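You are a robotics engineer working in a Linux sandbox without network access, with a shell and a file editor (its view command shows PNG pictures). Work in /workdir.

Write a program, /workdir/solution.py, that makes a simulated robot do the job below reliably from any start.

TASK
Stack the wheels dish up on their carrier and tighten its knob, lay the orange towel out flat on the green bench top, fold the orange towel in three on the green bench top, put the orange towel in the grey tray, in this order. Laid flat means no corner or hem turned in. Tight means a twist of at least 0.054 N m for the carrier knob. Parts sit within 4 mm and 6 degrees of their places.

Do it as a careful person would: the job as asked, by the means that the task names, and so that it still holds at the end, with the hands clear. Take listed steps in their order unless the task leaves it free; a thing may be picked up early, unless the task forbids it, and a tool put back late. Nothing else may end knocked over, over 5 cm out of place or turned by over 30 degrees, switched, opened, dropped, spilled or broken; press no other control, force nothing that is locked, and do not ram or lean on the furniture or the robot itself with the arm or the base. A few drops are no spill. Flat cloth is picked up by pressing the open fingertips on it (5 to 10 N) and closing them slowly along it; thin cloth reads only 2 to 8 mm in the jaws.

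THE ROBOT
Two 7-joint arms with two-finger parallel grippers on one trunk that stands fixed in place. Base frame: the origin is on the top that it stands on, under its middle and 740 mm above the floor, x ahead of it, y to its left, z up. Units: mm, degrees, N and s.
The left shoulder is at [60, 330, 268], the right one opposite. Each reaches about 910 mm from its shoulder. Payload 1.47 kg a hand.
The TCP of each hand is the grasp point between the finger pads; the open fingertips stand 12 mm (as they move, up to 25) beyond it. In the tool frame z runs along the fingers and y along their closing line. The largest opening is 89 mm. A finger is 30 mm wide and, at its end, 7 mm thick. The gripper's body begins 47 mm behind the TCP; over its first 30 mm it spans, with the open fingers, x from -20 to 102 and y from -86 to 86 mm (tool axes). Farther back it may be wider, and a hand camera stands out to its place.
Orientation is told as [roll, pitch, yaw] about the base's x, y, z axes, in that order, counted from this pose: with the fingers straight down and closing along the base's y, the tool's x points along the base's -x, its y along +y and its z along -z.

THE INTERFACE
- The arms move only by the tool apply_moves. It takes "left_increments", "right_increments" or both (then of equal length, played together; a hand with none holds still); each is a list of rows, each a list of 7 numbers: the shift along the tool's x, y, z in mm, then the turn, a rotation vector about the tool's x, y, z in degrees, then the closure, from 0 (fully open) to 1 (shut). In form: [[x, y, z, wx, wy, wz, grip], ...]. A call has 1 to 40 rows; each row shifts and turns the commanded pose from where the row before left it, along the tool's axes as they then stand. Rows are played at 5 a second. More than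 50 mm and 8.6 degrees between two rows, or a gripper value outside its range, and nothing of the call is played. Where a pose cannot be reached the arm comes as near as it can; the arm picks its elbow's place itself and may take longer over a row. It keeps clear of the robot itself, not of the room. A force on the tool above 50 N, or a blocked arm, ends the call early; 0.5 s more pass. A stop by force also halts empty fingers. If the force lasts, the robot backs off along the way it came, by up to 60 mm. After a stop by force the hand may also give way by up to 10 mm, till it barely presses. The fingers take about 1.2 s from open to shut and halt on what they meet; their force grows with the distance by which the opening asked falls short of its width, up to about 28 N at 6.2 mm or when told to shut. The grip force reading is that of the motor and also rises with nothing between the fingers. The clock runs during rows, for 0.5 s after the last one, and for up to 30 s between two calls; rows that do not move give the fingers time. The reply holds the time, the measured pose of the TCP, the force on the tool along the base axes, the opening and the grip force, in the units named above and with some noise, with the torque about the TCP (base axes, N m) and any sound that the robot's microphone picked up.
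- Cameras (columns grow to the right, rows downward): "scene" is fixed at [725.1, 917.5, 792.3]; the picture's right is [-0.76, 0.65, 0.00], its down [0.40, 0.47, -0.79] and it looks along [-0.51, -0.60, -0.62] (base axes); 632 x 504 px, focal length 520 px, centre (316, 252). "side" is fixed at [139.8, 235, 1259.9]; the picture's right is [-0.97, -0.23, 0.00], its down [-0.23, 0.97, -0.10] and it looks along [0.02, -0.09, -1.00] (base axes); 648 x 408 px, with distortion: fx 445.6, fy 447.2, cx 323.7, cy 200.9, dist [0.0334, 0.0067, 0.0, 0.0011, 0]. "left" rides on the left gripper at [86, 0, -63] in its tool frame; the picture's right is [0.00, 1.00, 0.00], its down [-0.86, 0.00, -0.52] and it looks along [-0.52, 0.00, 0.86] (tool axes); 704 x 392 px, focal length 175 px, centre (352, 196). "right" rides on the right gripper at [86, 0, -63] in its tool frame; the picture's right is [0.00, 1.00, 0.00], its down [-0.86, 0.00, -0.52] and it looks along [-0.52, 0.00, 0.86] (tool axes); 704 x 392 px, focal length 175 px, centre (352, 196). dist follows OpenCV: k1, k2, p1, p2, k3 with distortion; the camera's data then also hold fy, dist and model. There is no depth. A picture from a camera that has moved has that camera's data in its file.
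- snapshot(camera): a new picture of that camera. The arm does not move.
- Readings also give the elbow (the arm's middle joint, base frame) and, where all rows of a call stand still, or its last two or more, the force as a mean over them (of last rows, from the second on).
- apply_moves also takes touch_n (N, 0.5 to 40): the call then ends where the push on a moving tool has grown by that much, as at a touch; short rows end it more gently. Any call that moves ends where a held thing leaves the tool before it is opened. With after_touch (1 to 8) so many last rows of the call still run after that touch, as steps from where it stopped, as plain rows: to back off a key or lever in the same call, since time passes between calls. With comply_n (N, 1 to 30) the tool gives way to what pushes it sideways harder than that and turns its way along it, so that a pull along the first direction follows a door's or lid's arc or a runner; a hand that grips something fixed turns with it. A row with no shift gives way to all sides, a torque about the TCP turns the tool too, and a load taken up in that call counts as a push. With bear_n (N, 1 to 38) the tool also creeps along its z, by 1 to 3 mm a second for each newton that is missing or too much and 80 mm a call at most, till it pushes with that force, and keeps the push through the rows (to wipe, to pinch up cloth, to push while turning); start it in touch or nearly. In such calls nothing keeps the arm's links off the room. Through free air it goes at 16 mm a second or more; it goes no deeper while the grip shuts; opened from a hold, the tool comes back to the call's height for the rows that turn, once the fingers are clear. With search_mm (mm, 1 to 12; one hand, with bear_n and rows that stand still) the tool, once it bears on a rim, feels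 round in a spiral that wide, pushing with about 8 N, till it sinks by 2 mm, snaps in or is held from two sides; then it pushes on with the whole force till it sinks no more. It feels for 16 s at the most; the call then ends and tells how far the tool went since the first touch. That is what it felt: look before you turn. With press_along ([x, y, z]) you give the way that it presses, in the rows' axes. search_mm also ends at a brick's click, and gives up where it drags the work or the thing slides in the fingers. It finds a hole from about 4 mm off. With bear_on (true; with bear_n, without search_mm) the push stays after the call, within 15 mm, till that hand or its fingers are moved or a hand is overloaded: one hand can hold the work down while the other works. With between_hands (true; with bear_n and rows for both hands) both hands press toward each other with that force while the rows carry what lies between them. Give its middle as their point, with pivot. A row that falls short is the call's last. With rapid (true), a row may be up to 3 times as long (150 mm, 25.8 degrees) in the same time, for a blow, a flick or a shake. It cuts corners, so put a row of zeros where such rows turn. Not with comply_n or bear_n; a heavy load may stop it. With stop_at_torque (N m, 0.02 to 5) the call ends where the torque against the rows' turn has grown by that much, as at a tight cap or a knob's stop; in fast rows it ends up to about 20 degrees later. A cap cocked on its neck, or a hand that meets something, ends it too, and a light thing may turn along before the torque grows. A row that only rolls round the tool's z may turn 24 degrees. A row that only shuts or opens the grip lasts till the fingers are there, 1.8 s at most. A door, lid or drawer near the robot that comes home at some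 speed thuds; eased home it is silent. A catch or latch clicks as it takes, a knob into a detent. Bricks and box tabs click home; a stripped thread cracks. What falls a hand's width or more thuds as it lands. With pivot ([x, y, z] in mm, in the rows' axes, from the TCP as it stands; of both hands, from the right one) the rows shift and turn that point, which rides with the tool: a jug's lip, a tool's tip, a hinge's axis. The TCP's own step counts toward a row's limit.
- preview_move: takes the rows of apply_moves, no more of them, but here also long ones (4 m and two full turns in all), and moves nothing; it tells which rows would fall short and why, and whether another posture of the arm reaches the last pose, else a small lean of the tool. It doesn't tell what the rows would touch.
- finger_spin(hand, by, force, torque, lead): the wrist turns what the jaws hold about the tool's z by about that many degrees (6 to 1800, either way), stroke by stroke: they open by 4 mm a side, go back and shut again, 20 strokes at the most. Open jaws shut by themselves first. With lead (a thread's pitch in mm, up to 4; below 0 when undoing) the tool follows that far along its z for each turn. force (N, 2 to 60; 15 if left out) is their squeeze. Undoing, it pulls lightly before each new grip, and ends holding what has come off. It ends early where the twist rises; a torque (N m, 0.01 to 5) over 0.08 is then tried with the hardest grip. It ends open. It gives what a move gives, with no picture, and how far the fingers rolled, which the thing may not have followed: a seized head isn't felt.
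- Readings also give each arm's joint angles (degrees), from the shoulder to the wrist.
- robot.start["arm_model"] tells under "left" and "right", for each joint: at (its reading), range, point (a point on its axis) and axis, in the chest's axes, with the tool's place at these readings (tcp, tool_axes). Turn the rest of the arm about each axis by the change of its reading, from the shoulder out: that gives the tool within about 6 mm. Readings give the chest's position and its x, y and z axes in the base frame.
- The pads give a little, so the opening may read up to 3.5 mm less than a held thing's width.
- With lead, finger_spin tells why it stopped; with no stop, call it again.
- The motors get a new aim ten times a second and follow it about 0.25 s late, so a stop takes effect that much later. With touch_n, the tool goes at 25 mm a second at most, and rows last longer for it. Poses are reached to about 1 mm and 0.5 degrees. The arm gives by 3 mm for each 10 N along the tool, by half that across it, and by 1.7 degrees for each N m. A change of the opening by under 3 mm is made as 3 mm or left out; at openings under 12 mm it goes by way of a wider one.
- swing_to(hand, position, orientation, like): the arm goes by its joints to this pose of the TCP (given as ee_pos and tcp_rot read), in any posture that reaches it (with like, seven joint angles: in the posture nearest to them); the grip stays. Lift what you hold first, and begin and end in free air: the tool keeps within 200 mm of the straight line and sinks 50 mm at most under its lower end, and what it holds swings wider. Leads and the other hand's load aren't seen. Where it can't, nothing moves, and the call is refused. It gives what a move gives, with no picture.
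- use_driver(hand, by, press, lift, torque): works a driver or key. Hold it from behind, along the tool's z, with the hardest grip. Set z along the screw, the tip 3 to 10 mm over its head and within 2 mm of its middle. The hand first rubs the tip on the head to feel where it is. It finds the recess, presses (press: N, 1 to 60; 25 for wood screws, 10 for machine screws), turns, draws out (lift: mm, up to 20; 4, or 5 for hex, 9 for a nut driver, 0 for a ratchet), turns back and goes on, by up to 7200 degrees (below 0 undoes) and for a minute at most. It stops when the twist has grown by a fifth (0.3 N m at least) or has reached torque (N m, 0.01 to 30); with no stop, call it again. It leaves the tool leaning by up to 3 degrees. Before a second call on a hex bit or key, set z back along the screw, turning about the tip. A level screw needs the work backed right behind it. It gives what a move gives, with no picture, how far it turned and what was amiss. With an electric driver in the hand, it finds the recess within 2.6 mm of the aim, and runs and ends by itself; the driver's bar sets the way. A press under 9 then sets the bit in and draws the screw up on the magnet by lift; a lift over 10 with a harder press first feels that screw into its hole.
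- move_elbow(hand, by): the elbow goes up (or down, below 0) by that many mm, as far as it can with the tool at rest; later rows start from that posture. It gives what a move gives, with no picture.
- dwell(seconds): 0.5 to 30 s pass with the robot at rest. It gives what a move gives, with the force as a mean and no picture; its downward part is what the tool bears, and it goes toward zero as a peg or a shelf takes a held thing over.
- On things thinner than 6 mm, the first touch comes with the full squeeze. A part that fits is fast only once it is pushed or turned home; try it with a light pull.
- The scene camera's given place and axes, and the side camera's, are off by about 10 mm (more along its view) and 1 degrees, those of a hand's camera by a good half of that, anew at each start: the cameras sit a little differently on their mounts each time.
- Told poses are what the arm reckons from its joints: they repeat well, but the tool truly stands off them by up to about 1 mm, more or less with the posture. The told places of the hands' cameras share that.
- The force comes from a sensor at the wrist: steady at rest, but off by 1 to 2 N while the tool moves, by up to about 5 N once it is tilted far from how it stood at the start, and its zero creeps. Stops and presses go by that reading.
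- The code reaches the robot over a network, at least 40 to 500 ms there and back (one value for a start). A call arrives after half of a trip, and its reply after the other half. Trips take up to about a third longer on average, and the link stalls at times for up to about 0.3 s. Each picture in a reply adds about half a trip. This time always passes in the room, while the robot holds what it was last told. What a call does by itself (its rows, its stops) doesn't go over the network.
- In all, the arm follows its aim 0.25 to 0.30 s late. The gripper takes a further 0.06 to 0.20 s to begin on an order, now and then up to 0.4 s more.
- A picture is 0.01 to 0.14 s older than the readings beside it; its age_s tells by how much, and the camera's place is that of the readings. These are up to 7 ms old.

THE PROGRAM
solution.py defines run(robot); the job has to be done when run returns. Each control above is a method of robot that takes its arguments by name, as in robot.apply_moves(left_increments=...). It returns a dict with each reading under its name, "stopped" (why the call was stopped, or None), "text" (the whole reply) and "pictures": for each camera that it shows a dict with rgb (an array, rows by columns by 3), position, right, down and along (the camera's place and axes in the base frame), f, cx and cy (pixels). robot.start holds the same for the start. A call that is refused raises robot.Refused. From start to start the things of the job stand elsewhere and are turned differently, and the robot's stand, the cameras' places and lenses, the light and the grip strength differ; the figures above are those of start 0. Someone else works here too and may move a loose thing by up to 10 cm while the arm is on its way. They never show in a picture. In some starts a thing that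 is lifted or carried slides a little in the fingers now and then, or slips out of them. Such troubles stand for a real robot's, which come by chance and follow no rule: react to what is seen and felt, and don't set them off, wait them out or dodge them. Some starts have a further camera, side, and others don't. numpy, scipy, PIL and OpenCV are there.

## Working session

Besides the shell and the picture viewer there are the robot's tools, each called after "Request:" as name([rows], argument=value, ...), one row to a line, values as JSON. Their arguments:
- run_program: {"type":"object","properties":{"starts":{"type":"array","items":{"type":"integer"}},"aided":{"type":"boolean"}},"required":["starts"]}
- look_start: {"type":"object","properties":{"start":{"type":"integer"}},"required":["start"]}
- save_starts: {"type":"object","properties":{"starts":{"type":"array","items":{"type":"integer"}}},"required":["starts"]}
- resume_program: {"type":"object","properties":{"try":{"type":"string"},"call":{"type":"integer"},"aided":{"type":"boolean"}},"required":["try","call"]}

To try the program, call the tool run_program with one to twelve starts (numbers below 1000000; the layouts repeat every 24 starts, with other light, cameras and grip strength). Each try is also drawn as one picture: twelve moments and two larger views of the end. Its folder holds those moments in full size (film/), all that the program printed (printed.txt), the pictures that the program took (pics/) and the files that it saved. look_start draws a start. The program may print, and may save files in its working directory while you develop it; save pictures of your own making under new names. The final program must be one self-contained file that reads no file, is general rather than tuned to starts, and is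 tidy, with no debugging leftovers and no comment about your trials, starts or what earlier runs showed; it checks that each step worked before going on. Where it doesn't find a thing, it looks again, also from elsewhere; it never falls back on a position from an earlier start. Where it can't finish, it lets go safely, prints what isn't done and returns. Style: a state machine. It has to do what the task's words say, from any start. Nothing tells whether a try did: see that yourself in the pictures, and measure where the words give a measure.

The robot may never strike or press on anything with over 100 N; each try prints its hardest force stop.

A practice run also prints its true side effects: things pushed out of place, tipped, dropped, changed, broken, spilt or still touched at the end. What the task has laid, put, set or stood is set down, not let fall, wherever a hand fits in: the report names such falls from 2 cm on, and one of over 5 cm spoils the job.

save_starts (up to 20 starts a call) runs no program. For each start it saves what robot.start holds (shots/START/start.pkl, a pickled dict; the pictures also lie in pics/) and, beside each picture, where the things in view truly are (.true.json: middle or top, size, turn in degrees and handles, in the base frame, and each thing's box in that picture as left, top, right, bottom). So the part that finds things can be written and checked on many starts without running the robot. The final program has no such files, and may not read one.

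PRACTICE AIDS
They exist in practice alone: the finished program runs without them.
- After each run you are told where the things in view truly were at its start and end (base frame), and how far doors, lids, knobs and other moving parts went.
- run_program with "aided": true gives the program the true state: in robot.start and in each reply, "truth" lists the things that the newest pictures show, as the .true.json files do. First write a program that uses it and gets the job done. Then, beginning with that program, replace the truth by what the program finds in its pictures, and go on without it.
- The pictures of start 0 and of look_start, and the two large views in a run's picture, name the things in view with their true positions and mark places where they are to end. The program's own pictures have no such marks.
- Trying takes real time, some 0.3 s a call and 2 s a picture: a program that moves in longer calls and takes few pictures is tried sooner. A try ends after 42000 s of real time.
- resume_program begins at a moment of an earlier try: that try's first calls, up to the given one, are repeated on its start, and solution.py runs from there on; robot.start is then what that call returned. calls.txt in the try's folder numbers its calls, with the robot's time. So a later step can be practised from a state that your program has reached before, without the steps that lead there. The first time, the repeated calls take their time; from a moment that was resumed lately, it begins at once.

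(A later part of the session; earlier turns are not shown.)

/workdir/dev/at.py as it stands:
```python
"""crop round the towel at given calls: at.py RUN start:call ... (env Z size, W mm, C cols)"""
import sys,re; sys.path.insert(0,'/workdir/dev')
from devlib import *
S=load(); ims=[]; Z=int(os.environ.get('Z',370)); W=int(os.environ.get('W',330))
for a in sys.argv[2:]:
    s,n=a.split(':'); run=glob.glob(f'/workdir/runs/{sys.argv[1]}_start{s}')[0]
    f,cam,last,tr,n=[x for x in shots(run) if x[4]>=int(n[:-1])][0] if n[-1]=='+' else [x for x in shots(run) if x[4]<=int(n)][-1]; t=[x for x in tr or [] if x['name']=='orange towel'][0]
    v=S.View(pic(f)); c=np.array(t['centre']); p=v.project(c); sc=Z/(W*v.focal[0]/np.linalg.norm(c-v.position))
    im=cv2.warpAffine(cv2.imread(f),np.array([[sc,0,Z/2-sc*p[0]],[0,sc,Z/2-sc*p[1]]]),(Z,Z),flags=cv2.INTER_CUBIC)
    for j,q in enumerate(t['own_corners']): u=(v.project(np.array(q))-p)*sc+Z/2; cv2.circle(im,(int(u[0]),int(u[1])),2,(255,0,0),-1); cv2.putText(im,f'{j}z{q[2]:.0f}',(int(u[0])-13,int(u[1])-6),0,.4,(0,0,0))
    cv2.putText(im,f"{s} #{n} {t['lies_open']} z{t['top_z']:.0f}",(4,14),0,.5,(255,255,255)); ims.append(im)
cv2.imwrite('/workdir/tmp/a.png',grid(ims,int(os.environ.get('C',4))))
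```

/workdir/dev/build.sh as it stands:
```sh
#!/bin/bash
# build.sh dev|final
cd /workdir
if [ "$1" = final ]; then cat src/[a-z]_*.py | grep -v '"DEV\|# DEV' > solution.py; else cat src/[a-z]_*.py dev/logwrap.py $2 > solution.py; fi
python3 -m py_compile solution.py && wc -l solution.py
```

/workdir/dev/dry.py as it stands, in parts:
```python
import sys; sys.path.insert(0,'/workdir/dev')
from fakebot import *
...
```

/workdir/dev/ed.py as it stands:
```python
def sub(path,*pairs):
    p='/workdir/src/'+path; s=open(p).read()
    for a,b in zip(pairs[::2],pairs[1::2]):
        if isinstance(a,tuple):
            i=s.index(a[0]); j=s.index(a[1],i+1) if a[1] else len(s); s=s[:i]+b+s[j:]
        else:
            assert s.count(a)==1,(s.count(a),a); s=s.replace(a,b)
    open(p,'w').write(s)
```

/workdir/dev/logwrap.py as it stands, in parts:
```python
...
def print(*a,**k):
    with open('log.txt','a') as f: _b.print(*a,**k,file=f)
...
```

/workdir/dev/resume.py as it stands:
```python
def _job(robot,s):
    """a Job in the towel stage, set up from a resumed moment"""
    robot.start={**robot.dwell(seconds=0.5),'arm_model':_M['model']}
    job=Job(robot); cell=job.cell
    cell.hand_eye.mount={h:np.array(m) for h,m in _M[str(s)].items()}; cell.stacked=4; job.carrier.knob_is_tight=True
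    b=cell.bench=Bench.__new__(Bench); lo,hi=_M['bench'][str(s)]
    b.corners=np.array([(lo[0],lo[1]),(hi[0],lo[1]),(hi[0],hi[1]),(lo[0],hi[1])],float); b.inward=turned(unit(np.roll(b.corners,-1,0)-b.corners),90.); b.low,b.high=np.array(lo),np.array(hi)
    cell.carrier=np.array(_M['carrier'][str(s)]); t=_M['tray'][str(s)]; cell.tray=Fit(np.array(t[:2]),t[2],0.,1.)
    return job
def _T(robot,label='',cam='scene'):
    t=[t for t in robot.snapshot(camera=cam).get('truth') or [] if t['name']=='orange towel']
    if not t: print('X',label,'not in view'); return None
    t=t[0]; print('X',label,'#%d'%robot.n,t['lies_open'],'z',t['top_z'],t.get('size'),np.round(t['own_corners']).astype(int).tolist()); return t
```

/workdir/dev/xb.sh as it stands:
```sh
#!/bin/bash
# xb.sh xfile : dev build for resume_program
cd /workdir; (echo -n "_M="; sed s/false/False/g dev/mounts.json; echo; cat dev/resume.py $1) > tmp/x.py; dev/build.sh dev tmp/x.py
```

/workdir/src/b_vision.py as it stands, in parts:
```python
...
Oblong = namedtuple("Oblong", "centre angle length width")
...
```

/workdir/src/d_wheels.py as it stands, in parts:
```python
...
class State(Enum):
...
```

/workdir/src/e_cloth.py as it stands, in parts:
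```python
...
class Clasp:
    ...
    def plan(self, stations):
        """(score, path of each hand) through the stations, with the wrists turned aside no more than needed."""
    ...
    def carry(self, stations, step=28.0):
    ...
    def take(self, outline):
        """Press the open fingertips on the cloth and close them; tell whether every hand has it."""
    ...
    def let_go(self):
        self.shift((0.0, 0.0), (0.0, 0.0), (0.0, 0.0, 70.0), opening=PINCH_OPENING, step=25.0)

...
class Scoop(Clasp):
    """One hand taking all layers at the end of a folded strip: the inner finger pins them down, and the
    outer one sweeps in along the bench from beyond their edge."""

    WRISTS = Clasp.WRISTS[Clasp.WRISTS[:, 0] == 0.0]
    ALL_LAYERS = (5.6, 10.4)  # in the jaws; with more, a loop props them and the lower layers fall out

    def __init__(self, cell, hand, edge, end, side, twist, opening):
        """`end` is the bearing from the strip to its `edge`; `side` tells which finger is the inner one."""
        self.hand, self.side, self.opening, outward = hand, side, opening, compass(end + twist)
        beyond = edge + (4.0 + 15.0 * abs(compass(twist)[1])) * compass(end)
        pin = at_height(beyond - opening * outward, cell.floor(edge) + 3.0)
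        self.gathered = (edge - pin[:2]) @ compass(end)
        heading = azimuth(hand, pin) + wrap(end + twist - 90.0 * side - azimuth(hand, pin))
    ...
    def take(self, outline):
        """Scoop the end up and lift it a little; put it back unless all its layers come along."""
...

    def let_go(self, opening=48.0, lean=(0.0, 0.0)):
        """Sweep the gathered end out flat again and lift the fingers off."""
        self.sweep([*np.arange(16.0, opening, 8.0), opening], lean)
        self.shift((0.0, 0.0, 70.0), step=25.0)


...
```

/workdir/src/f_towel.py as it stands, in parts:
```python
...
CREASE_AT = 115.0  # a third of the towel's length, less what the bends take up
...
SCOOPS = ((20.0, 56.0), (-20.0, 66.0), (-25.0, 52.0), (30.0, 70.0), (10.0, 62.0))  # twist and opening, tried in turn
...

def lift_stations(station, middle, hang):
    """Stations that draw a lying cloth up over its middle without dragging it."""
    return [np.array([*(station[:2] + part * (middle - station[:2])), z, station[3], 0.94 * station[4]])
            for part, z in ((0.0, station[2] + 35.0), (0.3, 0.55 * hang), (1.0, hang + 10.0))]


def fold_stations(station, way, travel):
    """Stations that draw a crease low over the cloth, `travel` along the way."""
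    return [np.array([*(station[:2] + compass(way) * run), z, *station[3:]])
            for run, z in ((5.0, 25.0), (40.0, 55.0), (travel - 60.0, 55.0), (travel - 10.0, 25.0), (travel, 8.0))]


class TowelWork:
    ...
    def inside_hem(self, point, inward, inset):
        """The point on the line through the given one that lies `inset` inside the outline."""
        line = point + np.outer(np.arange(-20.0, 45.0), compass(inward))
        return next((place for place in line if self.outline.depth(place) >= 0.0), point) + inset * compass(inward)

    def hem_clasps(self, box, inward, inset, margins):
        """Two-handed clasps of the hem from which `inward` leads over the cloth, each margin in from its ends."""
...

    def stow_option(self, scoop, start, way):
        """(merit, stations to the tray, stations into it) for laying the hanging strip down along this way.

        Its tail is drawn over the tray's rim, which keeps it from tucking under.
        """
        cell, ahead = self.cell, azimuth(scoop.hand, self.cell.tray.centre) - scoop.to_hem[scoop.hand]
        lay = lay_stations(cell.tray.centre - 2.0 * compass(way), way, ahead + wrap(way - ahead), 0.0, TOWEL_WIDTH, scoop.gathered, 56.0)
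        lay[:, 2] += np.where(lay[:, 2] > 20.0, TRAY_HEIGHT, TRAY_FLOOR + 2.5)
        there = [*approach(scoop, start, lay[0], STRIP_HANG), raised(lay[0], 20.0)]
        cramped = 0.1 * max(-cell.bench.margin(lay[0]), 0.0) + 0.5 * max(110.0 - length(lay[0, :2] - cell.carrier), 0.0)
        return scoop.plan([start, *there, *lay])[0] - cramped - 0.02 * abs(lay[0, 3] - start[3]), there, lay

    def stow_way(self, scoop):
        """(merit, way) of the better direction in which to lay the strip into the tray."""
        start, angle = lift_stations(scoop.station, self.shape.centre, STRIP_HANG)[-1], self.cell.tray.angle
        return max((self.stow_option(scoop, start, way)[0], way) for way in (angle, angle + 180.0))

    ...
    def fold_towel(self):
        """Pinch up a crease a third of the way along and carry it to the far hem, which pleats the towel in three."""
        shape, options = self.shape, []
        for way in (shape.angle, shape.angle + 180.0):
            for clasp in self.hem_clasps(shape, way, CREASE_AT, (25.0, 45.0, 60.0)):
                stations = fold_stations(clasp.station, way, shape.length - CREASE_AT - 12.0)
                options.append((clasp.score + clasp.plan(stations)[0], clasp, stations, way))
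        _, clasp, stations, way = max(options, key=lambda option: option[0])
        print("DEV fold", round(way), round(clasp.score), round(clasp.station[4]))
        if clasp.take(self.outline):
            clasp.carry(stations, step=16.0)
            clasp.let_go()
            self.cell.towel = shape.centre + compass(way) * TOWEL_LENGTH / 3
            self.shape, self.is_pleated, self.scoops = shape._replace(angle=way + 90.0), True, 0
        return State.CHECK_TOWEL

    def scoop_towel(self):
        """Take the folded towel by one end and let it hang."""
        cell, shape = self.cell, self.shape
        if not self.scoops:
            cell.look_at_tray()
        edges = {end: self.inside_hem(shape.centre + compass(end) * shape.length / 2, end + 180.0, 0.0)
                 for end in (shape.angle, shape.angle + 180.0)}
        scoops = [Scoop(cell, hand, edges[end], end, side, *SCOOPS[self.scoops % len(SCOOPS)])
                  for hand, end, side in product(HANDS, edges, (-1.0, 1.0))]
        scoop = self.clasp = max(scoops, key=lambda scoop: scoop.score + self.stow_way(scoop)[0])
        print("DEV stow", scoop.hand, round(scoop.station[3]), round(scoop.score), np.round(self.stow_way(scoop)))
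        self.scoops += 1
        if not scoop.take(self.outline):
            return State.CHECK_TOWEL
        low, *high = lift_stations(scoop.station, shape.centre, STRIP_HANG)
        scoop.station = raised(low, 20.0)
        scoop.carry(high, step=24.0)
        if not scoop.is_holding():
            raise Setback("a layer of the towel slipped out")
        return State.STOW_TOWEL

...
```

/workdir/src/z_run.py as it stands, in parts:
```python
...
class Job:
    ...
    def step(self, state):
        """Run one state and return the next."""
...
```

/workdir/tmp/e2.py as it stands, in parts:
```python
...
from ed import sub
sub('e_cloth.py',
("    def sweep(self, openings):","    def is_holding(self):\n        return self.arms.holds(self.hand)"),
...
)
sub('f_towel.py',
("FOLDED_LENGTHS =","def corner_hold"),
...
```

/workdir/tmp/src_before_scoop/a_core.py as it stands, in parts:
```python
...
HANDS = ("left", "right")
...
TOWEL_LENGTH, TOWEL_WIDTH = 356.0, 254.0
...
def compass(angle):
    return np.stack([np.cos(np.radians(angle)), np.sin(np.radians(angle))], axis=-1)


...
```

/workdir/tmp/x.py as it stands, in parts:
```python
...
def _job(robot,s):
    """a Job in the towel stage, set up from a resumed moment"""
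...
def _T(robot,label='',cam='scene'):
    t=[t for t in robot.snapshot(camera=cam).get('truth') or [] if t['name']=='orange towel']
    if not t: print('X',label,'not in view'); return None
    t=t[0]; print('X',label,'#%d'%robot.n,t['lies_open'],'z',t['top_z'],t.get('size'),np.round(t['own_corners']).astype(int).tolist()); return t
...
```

```bash
cd /workdir && cat > tmp/e3.py <<'EOF'
import sys; sys.path.insert(0,'/workdir/dev')
from ed import sub
sub('f_towel.py',
'''    def stow_option(self''','''    def scoop_options(self, edges):
        """Every way to scoop at these edges, each given under its bearing from the strip."""
        return [Scoop(self.cell, hand, edges[end], end, side, *SCOOPS[self.scoops % len(SCOOPS)])
                for hand, end, side in product(HANDS, edges, (-1.0, 1.0))]

    def stow_option(self''',
("        shape, options = self.shape, []\n        for way in","    def scoop_towel"),
'''        shape, options, self.scoops = self.shape, [], 0
        for way in (shape.angle, shape.angle + 180.0):
            strip = Oblong(shape.centre + compass(way) * TOWEL_LENGTH / 3, way + 90.0, TOWEL_WIDTH, TOWEL_LENGTH / 3)
            in_reach = max(scoop.score for scoop in self.scoop_options(ends_of(strip)))
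            for clasp in self.hem_clasps(shape, way, CREASE_AT, (25.0, 45.0, 60.0)):
                stations = fold_stations(clasp.station, way, shape.length - CREASE_AT - 12.0)
                options.append((clasp.score + clasp.plan(stations)[0] + 0.5 * in_reach, clasp, stations, strip))
        _, clasp, stations, strip = max(options, key=lambda option: option[0])
        print("DEV fold", round(strip.angle - 90), round(clasp.score), round(clasp.station[4]))
        if clasp.take(self.outline):
            clasp.carry(stations, step=16.0)
            clasp.let_go()
            self.cell.towel, self.shape, self.is_pleated = strip.centre, strip, True
        return State.CHECK_TOWEL

''',
("        edges = {end: self.inside_hem","        print(\"DEV stow"),
'''        edges = {end: self.inside_hem(edge, end + 180.0, 0.0) for end, edge in ends_of(shape).items()}
        scoop = self.clasp = max(self.scoop_options(edges), key=lambda scoop: scoop.score + self.stow_way(scoop)[0])
''',
'''def lift_stations(''','''def ends_of(oblong):
    """The middles of the two short sides, by their bearings."""
    return {end: oblong.centre + compass(end) * oblong.length / 2 for end in (oblong.angle, oblong.angle + 180.0)}


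def lift_stations(''')
EOF
python3 tmp/e3.py && dev/build.sh dev && timeout 300 python3 dev/dry.py q 4 18 19 | cut -c1-200; head -c 1500 dev/x6.py; echo ....; head -c 600 dev/x7.py; ls runs | tail -30 | tr '\n' ' '
```

```text
2086 solution.py
4 DONE 9 calls 61 elbows 8 t 120 cpu 19 -3.8 same -3.4 D5/-14 F35/-19/213 -2.9 Sright 125 0 [ -2. 185.] 0.0 0.0 -2.4 
18 DONE 10 calls 67 elbows 7 t 116 cpu 18 -2.4 same -4.2 D45/-16 F5/-13/212 -0.5 Sleft 95 0 [ -2. 184.] 0.0 0.0 0.0 
19 DONE 9 calls 60 elbows 9 t 115 cpu 16 -0.7 same -1.7 D10/-13 F-35/-19/212 -1.8 Sright 55 0 [-1.  5.] 0.0 -0.1 0.0 

import re as _re
_start=int(_re.search(r'start(\d+)',_os.getcwd()).group(1))
if _start>=24:
    _survey=Job.survey
    def _skip(self):
        self.carrier.knob_is_tight=True
        return _survey(self)
    Job.survey=_skip
MOST_VISITS.update({State.SPREAD_TOWEL:4,State.FOLD_TOWEL:4,State.FREE_HANDS:4,State.STOW_TOWEL:2,State.SET_ASIDE:6,State.PICK_PART:22,State.TIGHTEN_KNOB:4})
if _start in (32,33,40,0): FOLD_LEAN=35.0
if _start in (56,31): FOLD_STROKE=0.0
if _start in (39,): FOLD_INSETS=(55.0,)
_lg=Clasp.let_go
def _lg2(self,*a):
    self.cell.robot.snapshot(camera=next(iter(self.holds)))
    _lg(self,*a)
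    self.cell.robot.snapshot(camera=next(iter(self.holds)))
Clasp.let_go=_lg2
_st=Clasp.stretch
def _st2(self):
    _st(self); self.cell.robot.snapshot(camera='scene')
Clasp.stretch=_st2
....

import re as _re
_m=_re.search(r'start(\d+)',_os.getcwd()); _start=int(_m.group(1)) if _m else int(_os.environ['ST'])
_PLAN={32:'FDFD1',56:'LDLE2',80:'SDSIE3',40:'FDFE2',64:'SIDS1',88:'LDFD3',24:'SDEFD1',48:'FFDE2',41:'FDSD3',33:'LDSD1',12:'W',18:'W'}[_start]
def _snap(self): self.cell.robot.snapshot(camera='scene')
def _iron(T):
    box=T.outline.box; way=T.laid_toward; way+=wrap(box.angle-way,180.0); start,hem=box.centre+compass(way)*(box.length/2-10),90+wrap(way,180.0)
    holds={h:Hold(T.inside_hem(start+SIDE[h]*compass(hem)*(box.width/2-17),way+180,60.0),hem) for h in HANDS}
    c=Clasp(007_start12 007_start18 007_start24 007_start32 007_start33 007_start40 007_start41 007_start48 007_start56 007_start64 007_start80 007_start88 008_start0 008_start1 008_start14 008_start15 008_start17 008_start18 008_start2 008_start3 008_start4 008_start6 008_start7 008_start9 009_start3 010_start3 011_start3 012_start3 013_start3 014_start3 
```

```bash
cd /workdir && cat > dev/x10.py <<'EOF'
def _run(robot):
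    job=_job(robot,3); cell,tw=job.cell,job.towel
    t=_T(robot,'flat'); cell.towel=np.array(t['centre'][:2]); tw.shape=Oblong(cell.towel,72.,355.,254.); tw.drags=1; tw.lifts=20
    state=State.CHECK_TOWEL
    for k in range(12):
        print('DEV',state.name,robot.n); new=job.step(state); _T(robot,state.name); 
        if new in (State.DONE,State.LIFT_TOWEL,State.FREE_HANDS) or state is State.CHECK_TRAY: break
        state=new
EOF
dev/xb.sh dev/x10.py; cat dev/xv.sh
```

```text
2108 solution.py
#!/bin/bash
cd /workdir; date; grep -v "DEV carry\|DEV pinch" runs/$1_start3/log.txt | tail -n +4| cut -c1-200; Z=${Z:-280} W=${W:-380} C=${C:-5} python3 dev/at.py $1 $(grep '^X' runs/$1_start3/log.txt | tail -n +3 | sed 's/.*#\([0-9]*\).*/3:\1/')
```

Request:
resume_program(try="008_start3", call=199, aided=true)

```text
start 3: the program ran to its end; ended at 612 s after 60 calls; force stops 0; side effects: none; picture: runs/015_start3/film.png
truly, at the start (base frame, mm): wheel carrier middle [136.0, 75.0, 64.0], turned 125.0 degrees; dish wheel middle [290.0, -54.0, 13.0], turned -165.0 degrees; dish wheel middle [440.0, 162.0, 13.0], turned 128.0 degrees; dish wheel middle [336.0, 91.0, 13.0], turned -127.0 degrees; dish wheel middle [218.0, 235.0, 13.0], turned -35.0 degrees; carrier knob middle [103.0, -84.0, 9.0], turned 60.0 degrees; orange towel middle [332.0, -292.0, 14.0], its own corners [[269.0, -350.0, 1.0], [234.0, -283.0, 1.0], [490.0, -277.0, 3.0], [382.0, -424.0, 1.0]], 42% lying open; green bench top top [180.0, -220.0, 0.0], turned 90.0 degrees; grey tray top [286.0, -557.0, 4.0], turned 69.0 degrees; grey tray middle [286.0, -557.0, 13.0], turned 69.0 degrees
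truly, at the end (base frame, mm): wheel carrier middle [137.0, 76.0, 64.0], turned 112.0 degrees; dish wheel middle [138.0, 76.0, 79.0], turned -159.0 degrees; dish wheel middle [137.0, 76.0, 105.0], turned 119.0 degrees; dish wheel middle [137.0, 76.0, 53.0], turned -139.0 degrees; dish wheel middle [138.0, 76.0, 27.0], turned -33.0 degrees; carrier knob middle [137.0, 76.0, 126.0], turned -70.0 degrees; orange towel middle [301.0, -564.0, 9.0], its own corners [[370.0, -679.0, 17.0], [172.0, -533.0, 34.0], [227.0, -470.0, 8.0], [436.0, -610.0, 7.0]], 35% lying open; green bench top top [180.0, -220.0, 0.0], turned 90.0 degrees; grey tray top [286.0, -557.0, 4.0], turned 69.0 degrees; grey tray middle [286.0, -557.0, 13.0], turned 69.0 degrees
```

```bash
cd /workdir; grep -v "DEV pinch" runs/015_start3/log.txt | cut -c1-170; ls runs/015_start3/pics | tail -12 | tr '\n' ' '; python3 - <<'EOF'
from PIL import Image; import glob
f=sorted(glob.glob('/workdir/runs/015_start3/pics/*.png'))[-5:]
ims=[Image.open(x).convert('RGB') for x in f[:4]]
W=Image.new('RGB',(1408,1008))
for i,m in enumerate(ims): W.paste(m,((i%2)*704,(i//2)*504))
W.save('/workdir/tmp/a.png')
EOF
```

```text
X flat #2 1.0 z 12.0 None [[409, -212, 1], [172, -130, 12], [277, 207, 3], [520, 123, 1]]
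DEV CHECK_TOWEL 2
DEV outline [342.  -2.  71. 357. 259.  98.] True
DEV hem 71 [-15.  -7.  -5.  -5. -25.]
DEV hem 251 [ -10.   -6.   -6.   -6. -135.]
DEV flat [349. 350.] -5.1
X CHECK_TOWEL #10 1.0 z 12.0 None [[409, -212, 1], [172, -130, 12], [277, 207, 3], [520, 123, 1]]
DEV FOLD_TOWEL 10
DEV fold 71 0 209
DEV widths [2.9, 2.9]
DEV carry -1.0 [395. 158.   8. 162. 209.]
X FOLD_TOWEL #20 0.35 z 17.0 None [[483, 22, 2], [249, 106, 14], [277, 217, 7], [521, 135, 1]]
DEV CHECK_TOWEL 20
DEV outline [381. 121. -19. 262. 117.  33.] True
DEV shape [262. 117.] 0.963
X CHECK_TOWEL #24 0.35 z 17.0 None [[483, 22, 2], [249, 106, 14], [277, 217, 7], [521, 135, 1]]
DEV SCOOP_TOWEL 24
DEV stow right 161 0 [ -0. 159.]
DEV scoop 13.2
X SCOOP_TOWEL #36 0.35 z 16.0 None [[492, 20, 2], [258, 107, 16], [292, 212, 10], [530, 133, 1]]
DEV CHECK_TOWEL 36
DEV outline [393. 120. -19. 262. 118.  32.] True
DEV shape [262. 118.] 0.949
X CHECK_TOWEL #39 0.35 z 16.0 None [[492, 20, 2], [258, 107, 16], [292, 212, 10], [530, 133, 1]]
DEV SCOOP_TOWEL 39
DEV stow right 161 0 [ -0. 159.]
DEV scoop 5.9
DEV scoop 5.9
DEV carry 0.0 [393. 120. 250. 161.   0.]
X SCOOP_TOWEL #48 0.07 z 292.0 None [[390, 80, 39], [393, 95, 292], [402, 173, 249], [412, 157, 16]]
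DEV STOW_TOWEL 48
DEV carry 0.0 [ 493. -635.  262.  159.    0.]
DEV carry 0.0 [ 219. -532.    9.  159.    0.]
X STOW_TOWEL #56 0.35 z 34.0 None [[370, -679, 17], [172, -533, 34], [227, -470, 8], [436, -610, 7]]
DEV CHECK_TRAY 56
DEV shape [271. 128.] 0.909
DEV outline [ 303. -565.  -35.  271.  128.   35.] True
X CHECK_TRAY #60 0.35 z 34.0 None [[370, -679, 17], [172, -533, 34], [227, -470, 8], [436, -610, 7]]
281_right.json 281_right.png 288_scene.json 288_scene.png 291_right.json 291_right.png 296_scene.json 296_scene.png 299_right.json 299_right.png 300_scene.json 300_scene.png 
```

View /workdir/tmp/a.png

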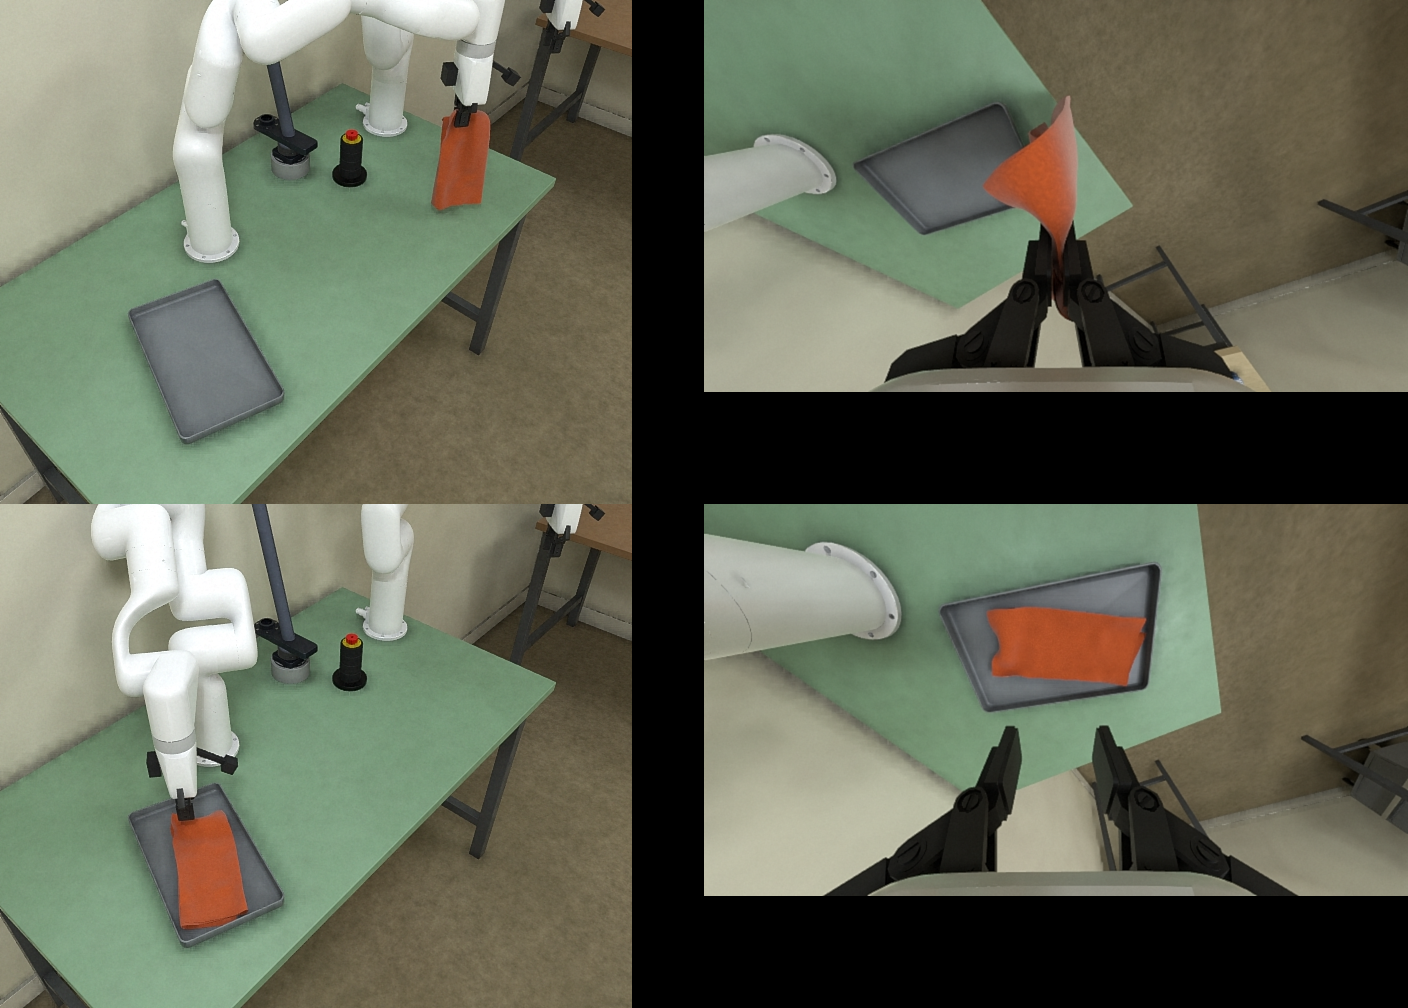

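```bash
cd /workdir && python3 - <<'EOF'
import sys; sys.path.insert(0,'/workdir/dev')
from ed import sub
sub('f_towel.py',"cell.tray.centre - 2.0 * compass(way)","cell.tray.centre + 7.0 * compass(way)","TRAY_FLOOR + 2.5)","TRAY_FLOOR)")
sub('e_cloth.py',"opening=48.0, lean","opening=54.0, lean","(5.6, 10.4)","(5.2, 10.4)")
EOF
dev/build.sh dev
```

```text
2086 solution.py
```

Request:
run_program(starts=[96,97,98,99,100,102,7,9,110,111,113,114], aided=true)

```text
start 96: the program ran to its end; ended at 568 s after 258 calls; force stops 0; side effects: none; picture: runs/016_start96/film.png
truly, at the start (base frame, mm): wheel carrier middle [357.0, 259.0, 64.0], turned -33.0 degrees; dish wheel middle [477.0, 326.0, 13.0], turned -72.0 degrees; dish wheel middle [444.0, 480.0, 13.0], turned -39.0 degrees; dish wheel middle [180.0, 527.0, 13.0], turned -99.0 degrees; dish wheel middle [217.0, 365.0, 13.0], turned -43.0 degrees; carrier knob middle [368.0, 480.0, 9.0], turned 125.0 degrees; orange towel middle [328.0, -2.0, 16.0], its own corners [[314.0, -66.0, 1.0], [235.0, -38.0, 1.0], [436.0, 109.0, 1.0], [444.0, -60.0, 22.0]], 34% lying open; green bench top top [180.0, 80.0, 0.0], turned 90.0 degrees; grey tray top [319.0, -248.0, 4.0], turned 117.0 degrees; grey tray middle [319.0, -248.0, 13.0], turned 117.0 degrees
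truly, at the end (base frame, mm): wheel carrier middle [354.0, 258.0, 64.0], turned -42.0 degrees; dish wheel middle [354.0, 258.0, 79.0], turned 68.0 degrees; dish wheel middle [355.0, 258.0, 53.0], turned -51.0 degrees; dish wheel middle [354.0, 258.0, 105.0], turned -108.0 degrees; dish wheel middle [354.0, 258.0, 27.0], turned -53.0 degrees; carrier knob middle [354.0, 258.0, 126.0], turned -14.0 degrees; orange towel middle [323.0, -247.0, 8.0], its own corners [[191.0, -266.0, 8.0], [379.0, -131.0, 5.0], [463.0, -223.0, 6.0], [257.0, -341.0, 5.0]], 34% lying open; green bench top top [180.0, 80.0, 0.0], turned 90.0 degrees; grey tray top [319.0, -248.0, 4.0], turned 117.0 degrees

start 97: the program ran to its end; ended at 1509 s after 610 calls; force stops 0; side effects: none; picture: runs/016_start97/film.png
truly, at the start (base frame, mm): wheel carrier middle [231.0, -99.0, 64.0], turned -47.0 degrees; dish wheel middle [333.0, 155.0, 13.0], turned 85.0 degrees; dish wheel middle [434.0, 123.0, 13.0], turned -82.0 degrees; dish wheel middle [215.0, 229.0, 13.0], turned -97.0 degrees; dish wheel middle [295.0, 25.0, 13.0], turned 66.0 degrees; carrier knob middle [103.0, 29.0, 9.0], turned -46.0 degrees; orange towel middle [263.0, -284.0, 16.0], its own corners [[250.0, -377.0, 1.0], [193.0, -308.0, 1.0], [409.0, -216.0, 1.0], [299.0, -373.0, 1.0]], 32% lying open; green bench top top [180.0, -220.0, 0.0], turned 90.0 degrees; grey tray top [206.0, -526.0, 4.0], turned 98.0 degrees; grey tray middle [206.0, -526.0, 13.0], turned 98.0 degrees
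truly, at the end (base frame, mm): wheel carrier middle [231.0, -99.0, 64.0], turned -48.0 degrees; dish wheel middle [231.0, -98.0, 53.0], turned 85.0 degrees; dish wheel middle [231.0, -99.0, 79.0], turned -82.0 degrees; dish wheel middle [231.0, -99.0, 105.0], turned -97.0 degrees; dish wheel middle [230.0, -99.0, 27.0], turned 65.0 degrees; carrier knob middle [231.0, -99.0, 126.0], turned 58.0 degrees; orange towel middle [194.0, -534.0, 10.0], its own corners [[83.0, -495.0, 15.0], [288.0, -480.0, 13.0], [332.0, -541.0, 5.0], [86.0, -589.0, 5.0]], 35% lying open; green bench top top [180.0, -220.0, 0.0], turned 90.0 degrees; grey tray top [197.0, -533.0, 4.0], turned 96.0 degrees; grey tray middle [197.0, -533.0, 13.0], turned 96.0 degrees

start 98: the program ran to its end; ended at 1086 s after 465 calls; force stops 0; side effects: pressed on wally- with the arm or base; picture: runs/016_start98/film.png
truly, at the start (base frame, mm): wheel carrier middle [387.0, -47.0, 64.0], turned 82.0 degrees; dish wheel middle [108.0, -89.0, 13.0], turned -41.0 degrees; dish wheel middle [446.0, 171.0, 13.0], turned -5.0 degrees; dish wheel middle [130.0, 227.0, 13.0], turned -3.0 degrees; dish wheel middle [239.0, 14.0, 13.0], turned -43.0 degrees; carrier knob middle [147.0, 54.0, 9.0], turned 6.0 degrees; orange towel middle [294.0, -280.0, 18.0], its own corners [[284.0, -377.0, 1.0], [204.0, -323.0, 1.0], [411.0, -152.0, 1.0], [433.0, -330.0, 1.0]], 37% lying open; green bench top top [180.0, -220.0, 0.0], turned 90.0 degrees; grey tray top [219.0, -614.0, 4.0], turned 71.0 degrees; grey tray middle [219.0, -614.0, 13.0], turned 71.0 degrees
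truly, at the end (base frame, mm): wheel carrier middle [387.0, -47.0, 64.0], turned 77.0 degrees; dish wheel middle [387.0, -47.0, 79.0], turned -50.0 degrees; dish wheel middle [388.0, -47.0, 53.0], turned -10.0 degrees; dish wheel middle [387.0, -47.0, 105.0], turned -8.0 degrees; dish wheel middle [387.0, -48.0, 27.0], turned -82.0 degrees; carrier knob middle [387.0, -47.0, 126.0], turned -77.0 degrees; orange towel middle [162.0, 46.0, 3.0], its own corners [[203.0, -93.0, 1.0], [39.0, 102.0, 1.0], [122.0, 180.0, 5.0], [284.0, -13.0, 6.0]], 35% lying open; green bench top top [180.0, -220.0, 0.0], turned 90.0 degrees; grey tray top [219.0, -614.0, 4.0], turned 71.0 degrees; grey tray middle [219.0, -614.0, 13.0], turned 71.0 degrees

start 99: the program ran to its end; ended at 2973 s after 1311 calls; force stops 0; side effects: none; picture: runs/016_start99/film.png
truly, at the start (base frame, mm): wheel carrier middle [136.0, 75.0, 64.0], turned 125.0 degrees; dish wheel middle [290.0, -54.0, 13.0], turned -165.0 degrees; dish wheel middle [440.0, 162.0, 13.0], turned 128.0 degrees; dish wheel middle [336.0, 91.0, 13.0], turned -127.0 degrees; dish wheel middle [218.0, 235.0, 13.0], turned -35.0 degrees; carrier knob middle [103.0, -84.0, 9.0], turned 60.0 degrees; orange towel middle [332.0, -292.0, 14.0], its own corners [[269.0, -350.0, 1.0], [234.0, -283.0, 1.0], [490.0, -277.0, 3.0], [382.0, -424.0, 1.0]], 42% lying open; green bench top top [180.0, -220.0, 0.0], turned 90.0 degrees; grey tray top [286.0, -557.0, 4.0], turned 69.0 degrees; grey tray middle [286.0, -557.0, 13.0], turned 69.0 degrees
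truly, at the end (base frame, mm): wheel carrier middle [138.0, 72.0, 64.0], turned 99.0 degrees; dish wheel middle [137.0, 72.0, 53.0], turned 152.0 degrees; dish wheel middle [137.0, 72.0, 105.0], turned 107.0 degrees; dish wheel middle [138.0, 72.0, 27.0], turned -165.0 degrees; dish wheel middle [137.0, 72.0, 79.0], turned -46.0 degrees; carrier knob middle [138.0, 72.0, 126.0], turned -159.0 degrees; orange towel middle [323.0, -151.0, 6.0], its own corners [[339.0, 28.0, 4.0], [428.0, -76.0, 5.0], [373.0, -213.0, 1.0], [155.0, -197.0, 14.0]], 59% lying open; green bench top top [180.0, -220.0, 0.0], turned 90.0 degrees; grey tray top [286.0, -557.0, 4.0], turned 69.0 degrees; grey tray middle [286.0, -557.0, 13.0], turned 69.0 degrees

start 100: the program ran to its end; ended at 2652 s after 1204 calls; force stops 0; side effects: none; picture: runs/016_start100/film.png
truly, at the start (base frame, mm): wheel carrier middle [255.0, -54.0, 64.0], turned 163.0 degrees; dish wheel middle [375.0, -88.0, 13.0], turned 176.0 degrees; dish wheel middle [414.0, 238.0, 13.0], turned 67.0 degrees; dish wheel middle [114.0, -20.0, 13.0], turned 115.0 degrees; dish wheel middle [382.0, 45.0, 13.0], turned 124.0 degrees; carrier knob middle [497.0, 39.0, 9.0], turned 114.0 degrees; orange towel middle [309.0, -283.0, 18.0], its own corners [[263.0, -345.0, 1.0], [210.0, -261.0, 1.0], [409.0, -270.0, 1.0], [319.0, -315.0, 6.0]], 30% lying open; green bench top top [180.0, -220.0, 0.0], turned 90.0 degrees; grey tray top [194.0, -545.0, 4.0], turned 95.0 degrees; grey tray middle [194.0, -545.0, 13.0], turned 95.0 degrees
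truly, at the end (base frame, mm): wheel carrier middle [255.0, -54.0, 64.0], turned 137.0 degrees; dish wheel middle [255.0, -54.0, 53.0], turned -155.0 degrees; dish wheel middle [255.0, -54.0, 79.0], turned 41.0 degrees; dish wheel middle [255.0, -54.0, 105.0], turned 92.0 degrees; dish wheel middle [255.0, -54.0, 27.0], turned 98.0 degrees; carrier knob middle [255.0, -54.0, 126.0], turned 168.0 degrees; orange towel middle [297.0, 164.0, 2.0], its own corners [[100.0, 140.0, 1.0], [240.0, 346.0, 8.0], [514.0, 176.0, 9.0], [368.0, -20.0, 1.0]], 95% lying open; green bench top top [180.0, -220.0, 0.0], turned 90.0 degrees; grey tray top [194.0, -545.0, 4.0], turned 95.0 degrees; grey tray middle [194.0, -545.0, 13.0], turned 95.0 degrees

start 102: the program ran to its end; ended at 2779 s after 1175 calls; force stops 0; side effects: none; picture: runs/016_start102/film.png
truly, at the start (base frame, mm): wheel carrier middle [316.0, -64.0, 64.0], turned 119.0 degrees; dish wheel middle [203.0, -95.0, 13.0], turned -18.0 degrees; dish wheel middle [483.0, 16.0, 13.0], turned -170.0 degrees; dish wheel middle [454.0, 152.0, 13.0], turned 39.0 degrees; dish wheel middle [293.0, 79.0, 13.0], turned 39.0 degrees; carrier knob middle [249.0, 165.0, 9.0], turned -73.0 degrees; orange towel middle [316.0, -301.0, 17.0], its own corners [[248.0, -391.0, 1.0], [211.0, -280.0, 1.0], [451.0, -271.0, 3.0], [395.0, -421.0, 1.0]], 40% lying open; green bench top top [180.0, -220.0, 0.0], turned 90.0 degrees; grey tray top [223.0, -555.0, 4.0], turned 104.0 degrees; grey tray middle [223.0, -555.0, 13.0], turned 104.0 degrees
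truly, at the end (base frame, mm): wheel carrier middle [315.0, -63.0, 64.0], turned 112.0 degrees; dish wheel middle [315.0, -63.0, 27.0], turned -23.0 degrees; dish wheel middle [315.0, -63.0, 79.0], turned -177.0 degrees; dish wheel middle [315.0, -63.0, 105.0], turned 26.0 degrees; dish wheel middle [315.0, -63.0, 53.0], turned 31.0 degrees; carrier knob middle [315.0, -63.0, 126.0], turned 178.0 degrees; orange towel middle [247.0, 132.0, 9.0], its own corners [[376.0, 289.0, 1.0], [276.0, 119.0, 1.0], [84.0, 60.0, 1.0], [153.0, 106.0, 1.0]], 38% lying open; green bench top top [180.0, -220.0, 0.0], turned 90.0 degrees; grey tray top [223.0, -555.0, 4.0], turned 104.0 degrees; grey tray middle [223.0, -555.0, 13.0], turned 104.0 degrees

start 7: the program ran to its end; ended at 2298 s after 866 calls; force stops 0; side effects: none; picture: runs/016_start7/film.png
truly, at the start (base frame, mm): wheel carrier middle [419.0, 278.0, 64.0], turned 156.0 degrees; dish wheel middle [319.0, 76.0, 13.0], turned 172.0 degrees; dish wheel middle [163.0, 77.0, 13.0], turned 6.0 degrees; dish wheel middle [258.0, 315.0, 13.0], turned -42.0 degrees; dish wheel middle [229.0, 216.0, 13.0], turned 127.0 degrees; carrier knob middle [441.0, 116.0, 9.0], turned 95.0 degrees; orange towel middle [344.0, -176.0, 13.0], its own corners [[296.0, -246.0, 1.0], [262.0, -158.0, 1.0], [496.0, -143.0, 4.0], [399.0, -209.0, 9.0]], 38% lying open; green bench top top [180.0, -120.0, 0.0], turned 90.0 degrees; grey tray top [315.0, -448.0, 4.0], turned 116.0 degrees; grey tray middle [315.0, -448.0, 13.0], turned 116.0 degrees
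truly, at the end (base frame, mm): wheel carrier middle [453.0, 319.0, 64.0], turned 148.0 degrees; dish wheel middle [453.0, 319.0, 79.0], turned 160.0 degrees; dish wheel middle [452.0, 319.0, 105.0], turned -6.0 degrees; dish wheel middle [452.0, 318.0, 27.0], turned -54.0 degrees; dish wheel middle [452.0, 318.0, 53.0], turned 93.0 degrees; carrier knob middle [453.0, 319.0, 126.0], turned 164.0 degrees; orange towel middle [412.0, 16.0, 5.0], its own corners [[283.0, 170.0, 7.0], [273.0, -64.0, 1.0], [479.0, -135.0, 14.0], [458.0, 101.0, 7.0]], 69% lying open; green bench top top [180.0, -120.0, 0.0], turned 90.0 degrees; grey tray top [315.0, -448.0, 4.0], turned 116.0 degrees; grey tray middle [315.0, -448.0, 13.0], turned 116.0 degrees

start 9: the program ran to its end; ended at 457 s after 280 calls; force stops 0; side effects: none; picture: runs/016_start9/film.png
truly, at the start (base frame, mm): wheel carrier middle [344.0, 340.0, 64.0], turned -38.0 degrees; dish wheel middle [314.0, 104.0, 13.0], turned -18.0 degrees; dish wheel middle [501.0, 162.0, 13.0], turned -23.0 degrees; dish wheel middle [461.0, 73.0, 13.0], turned 79.0 degrees; dish wheel middle [215.0, 207.0, 13.0], turned 64.0 degrees; carrier knob middle [248.0, 19.0, 9.0], turned 81.0 degrees; orange towel middle [301.0, -174.0, 16.0], its own corners [[257.0, -247.0, 1.0], [229.0, -150.0, 1.0], [427.0, -162.0, 1.0], [375.0, -291.0, 1.0]], 37% lying open; green bench top top [180.0, -120.0, 0.0], turned 90.0 degrees; grey tray top [303.0, -460.0, 4.0], turned 77.0 degrees; grey tray middle [303.0, -460.0, 13.0], turned 77.0 degrees
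truly, at the end (base frame, mm): wheel carrier middle [344.0, 340.0, 64.0], turned -39.0 degrees; dish wheel middle [343.0, 340.0, 53.0], turned -73.0 degrees; dish wheel middle [343.0, 340.0, 27.0], turned -78.0 degrees; dish wheel middle [343.0, 339.0, 79.0], turned 22.0 degrees; dish wheel middle [343.0, 339.0, 105.0], turned 65.0 degrees; carrier knob middle [343.0, 339.0, 125.0], turned -46.0 degrees; orange towel middle [301.0, -174.0, 16.0], its own corners [[257.0, -247.0, 1.0], [229.0, -150.0, 1.0], [427.0, -162.0, 1.0], [375.0, -291.0, 1.0]], 37% lying open; green bench top top [180.0, -120.0, 0.0], turned 90.0 degrees; grey tray top [303.0, -460.0, 4.0], turned 77.0 degrees; grey tray middle [303.0, -460.0, 13.0], turned 77.0 degrees

start 110: the program crashed; ended at 704 s after 361 calls; force stops 0; side effects: none; picture: runs/016_start110/film.png
truly, at the start (base frame, mm): wheel carrier middle [204.0, -80.0, 64.0], turned 125.0 degrees; dish wheel middle [389.0, 33.0, 13.0], turned -143.0 degrees; dish wheel middle [485.0, 49.0, 13.0], turned 61.0 degrees; dish wheel middle [103.0, 46.0, 13.0], turned 128.0 degrees; dish wheel middle [202.0, 193.0, 13.0], turned 82.0 degrees; carrier knob middle [350.0, 205.0, 9.0], turned 18.0 degrees; orange towel middle [266.0, -286.0, 15.0], its own corners [[221.0, -344.0, 1.0], [170.0, -252.0, 1.0], [435.0, -252.0, 1.0], [299.0, -427.0, 1.0]], 42% lying open; green bench top top [180.0, -220.0, 0.0], turned 90.0 degrees; grey tray top [302.0, -621.0, 4.0], turned 63.0 degrees; grey tray middle [302.0, -621.0, 13.0], turned 63.0 degrees
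truly, at the end (base frame, mm): wheel carrier middle [205.0, -79.0, 64.0], turned 124.0 degrees; dish wheel middle [205.0, -79.0, 27.0], turned -123.0 degrees; dish wheel middle [206.0, -79.0, 79.0], turned 59.0 degrees; dish wheel middle [205.0, -79.0, 105.0], turned 126.0 degrees; dish wheel middle [206.0, -79.0, 53.0], turned 81.0 degrees; carrier knob middle [205.0, -79.0, 126.0], turned -160.0 degrees; orange towel middle [285.0, -609.0, 9.0], its own corners [[216.0, -498.0, 5.0], [411.0, -653.0, 23.0], [354.0, -735.0, 5.0], [167.0, -563.0, 5.0]], 33% lying open; green bench top top [180.0, -220.0, 0.0], turned 90.0 degrees; grey tray top [302.0, -621.0, 4.0], turned 63.0 degrees; grey tray middle [302.0, -621.0, 13.0], turned 63.0 degrees
Traceback (most recent call last):
  File "solution.py", line 2084, in run
    try: _run(_Logged(robot))
         ~~~~^^^^^^^^^^^^^^^^
  File "solution.py", line 2066, in run
    Job(robot).run()
    ~~~~~~~~~~~~~~^^
  File "solution.py", line 2056, in run
    state = self.step(state)
  File "solution.py", line 2035, in step
    return self.handlers[state]()
           ~~~~~~~~~~~~~~~~~~~~^^
  File "solution.py", line 1961, in scoop_towel
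    scoop = self.clasp = max(self.scoop_options(edges), key=lambda scoop: scoop.score + self.stow_way(scoop)[0])
                         ~~~^^^^^^^^^^^^^^^^^^^^^^^^^^^^^^^^^^^^^^^^^^^^^^^^^^^^^^^^^^^^^^^^^^^^^^^^^^^^^^^^^^^^
  File "solution.py", line 1961, in <lambda>
    scoop = self.clasp = max(self.scoop_options(edges), key=lambda scoop: scoop.score + self.stow_way(scoop)[0])
                                                                                        ~~~~~~~~~~~~~^^^^^^^
  File "solution.py", line 1875, in stow_way
    start, angle = lift_stations(scoop.station, self.shape.centre, STRIP_HANG)[-1], self.cell.tray.angle
                                                                                    ^^^^^^^^^^^^^^^^^^^^
AttributeError: 'NoneType' object has no attribute 'angle'

start 111: the program ran to its end; ended at 465 s after 227 calls; force stops 0; side effects: none; picture: runs/016_start111/film.png
truly, at the start (base frame, mm): wheel carrier middle [371.0, 210.0, 64.0], turned -95.0 degrees; dish wheel middle [263.0, 99.0, 13.0], turned 64.0 degrees; dish wheel middle [417.0, 39.0, 13.0], turned -107.0 degrees; dish wheel middle [47.0, 112.0, 13.0], turned -126.0 degrees; dish wheel middle [147.0, 8.0, 13.0], turned 47.0 degrees; carrier knob middle [229.0, 25.0, 9.0], turned -174.0 degrees; orange towel middle [313.0, -204.0, 17.0], its own corners [[302.0, -294.0, 1.0], [219.0, -233.0, 1.0], [415.0, -74.0, 1.0], [402.0, -297.0, 1.0]], 39% lying open; green bench top top [180.0, -120.0, 0.0], turned 90.0 degrees; grey tray top [333.0, -469.0, 4.0], turned 106.0 degrees; grey tray middle [333.0, -469.0, 13.0], turned 106.0 degrees
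truly, at the end (base frame, mm): wheel carrier middle [375.0, 209.0, 64.0], turned -113.0 degrees; dish wheel middle [375.0, 208.0, 27.0], turned 47.0 degrees; dish wheel middle [375.0, 208.0, 53.0], turned -125.0 degrees; dish wheel middle [375.0, 208.0, 105.0], turned 176.0 degrees; dish wheel middle [375.0, 208.0, 79.0], turned 29.0 degrees; carrier knob middle [375.0, 209.0, 126.0], turned 38.0 degrees; orange towel middle [326.0, -476.0, 8.0], its own corners [[196.0, -464.0, 14.0], [408.0, -376.0, 9.0], [468.0, -476.0, 5.0], [233.0, -566.0, 5.0]], 34% lying open; green bench top top [180.0, -120.0, 0.0], turned 90.0 degrees; grey tray top [319.0, -477.0, 4.0], turned 106.0 degrees; grey tray middle [319.0, -477.0, 13.0], turned 106.0 degrees

start 113: the program ran to its end; ended at 2527 s after 1112 calls; force stops 2, the hardest at 50 N; side effects: none; picture: runs/016_start113/film.png
truly, at the start (base frame, mm): wheel carrier middle [243.0, 199.0, 64.0], turned -69.0 degrees; dish wheel middle [124.0, 443.0, 13.0], turned 173.0 degrees; dish wheel middle [435.0, 227.0, 13.0], turned 37.0 degrees; dish wheel middle [260.0, 397.0, 13.0], turned 84.0 degrees; dish wheel middle [351.0, 328.0, 13.0], turned 2.0 degrees; carrier knob middle [138.0, 192.0, 9.0], turned -94.0 degrees; orange towel middle [278.0, -47.0, 19.0], its own corners [[225.0, -120.0, 1.0], [178.0, -27.0, 1.0], [440.0, -18.0, 1.0], [314.0, -175.0, 30.0]], 35% lying open; green bench top top [180.0, -20.0, 0.0], turned 90.0 degrees; grey tray top [329.0, -264.0, 4.0], turned 96.0 degrees; grey tray middle [329.0, -264.0, 13.0], turned 96.0 degrees
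truly, at the end (base frame, mm): wheel carrier middle [238.0, 199.0, 64.0], turned -66.0 degrees; dish wheel middle [238.0, 199.0, 105.0], turned 117.0 degrees; dish wheel middle [238.0, 199.0, 53.0], turned 53.0 degrees; dish wheel middle [238.0, 199.0, 79.0], turned 40.0 degrees; dish wheel middle [238.0, 199.0, 27.0], turned 18.0 degrees; carrier knob middle [238.0, 199.0, 126.0], turned 68.0 degrees; orange towel middle [312.0, -3.0, 2.0], its own corners [[131.0, 116.0, 11.0], [144.0, -134.0, 1.0], [494.0, -123.0, 9.0], [457.0, 112.0, 14.0]], 98% lying open; green bench top top [180.0, -20.0, 0.0], turned 90.0 degrees; grey tray top [329.0, -264.0, 4.0], turned 96.0 degrees; grey tray middle [329.0, -264.0, 13.0], turned 96.0 degrees

start 114: the program ran to its end; ended at 954 s after 474 calls; force stops 1, the hardest at 50 N; side effects: none; picture: runs/016_start114/film.png
truly, at the start (base frame, mm): wheel carrier middle [250.0, 306.0, 64.0], turned 151.0 degrees; dish wheel middle [448.0, 383.0, 13.0], turned 97.0 degrees; dish wheel middle [445.0, 555.0, 13.0], turned 169.0 degrees; dish wheel middle [417.0, 466.0, 13.0], turned -106.0 degrees; dish wheel middle [151.0, 604.0, 13.0], turned -32.0 degrees; carrier knob middle [154.0, 419.0, 9.0], turned -125.0 degrees; orange towel middle [357.0, 130.0, 13.0], its own corners [[251.0, 24.0, 1.0], [254.0, 136.0, 1.0], [518.0, 213.0, 1.0], [425.0, 101.0, 26.0]], 42% lying open; green bench top top [180.0, 180.0, 0.0], turned 90.0 degrees; grey tray top [265.0, -128.0, 4.0], turned 94.0 degrees; grey tray middle [265.0, -128.0, 13.0], turned 94.0 degrees
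truly, at the end (base frame, mm): wheel carrier middle [249.0, 300.0, 64.0], turned 134.0 degrees; dish wheel middle [249.0, 299.0, 53.0], turned -9.0 degrees; dish wheel middle [248.0, 299.0, 79.0], turned 150.0 degrees; dish wheel middle [248.0, 299.0, 27.0], turned -123.0 degrees; dish wheel middle [248.0, 299.0, 105.0], turned -11.0 degrees; carrier knob middle [249.0, 300.0, 126.0], turned 73.0 degrees; orange towel middle [267.0, -132.0, 9.0], its own corners [[384.0, -193.0, 5.0], [163.0, -168.0, 33.0], [150.0, -79.0, 5.0], [399.0, -87.0, 7.0]], 33% lying open; green bench top top [180.0, 180.0, 0.0], turned 90.0 degrees; grey tray top [273.0, -141.0, 4.0], turned 95.0 degrees
```

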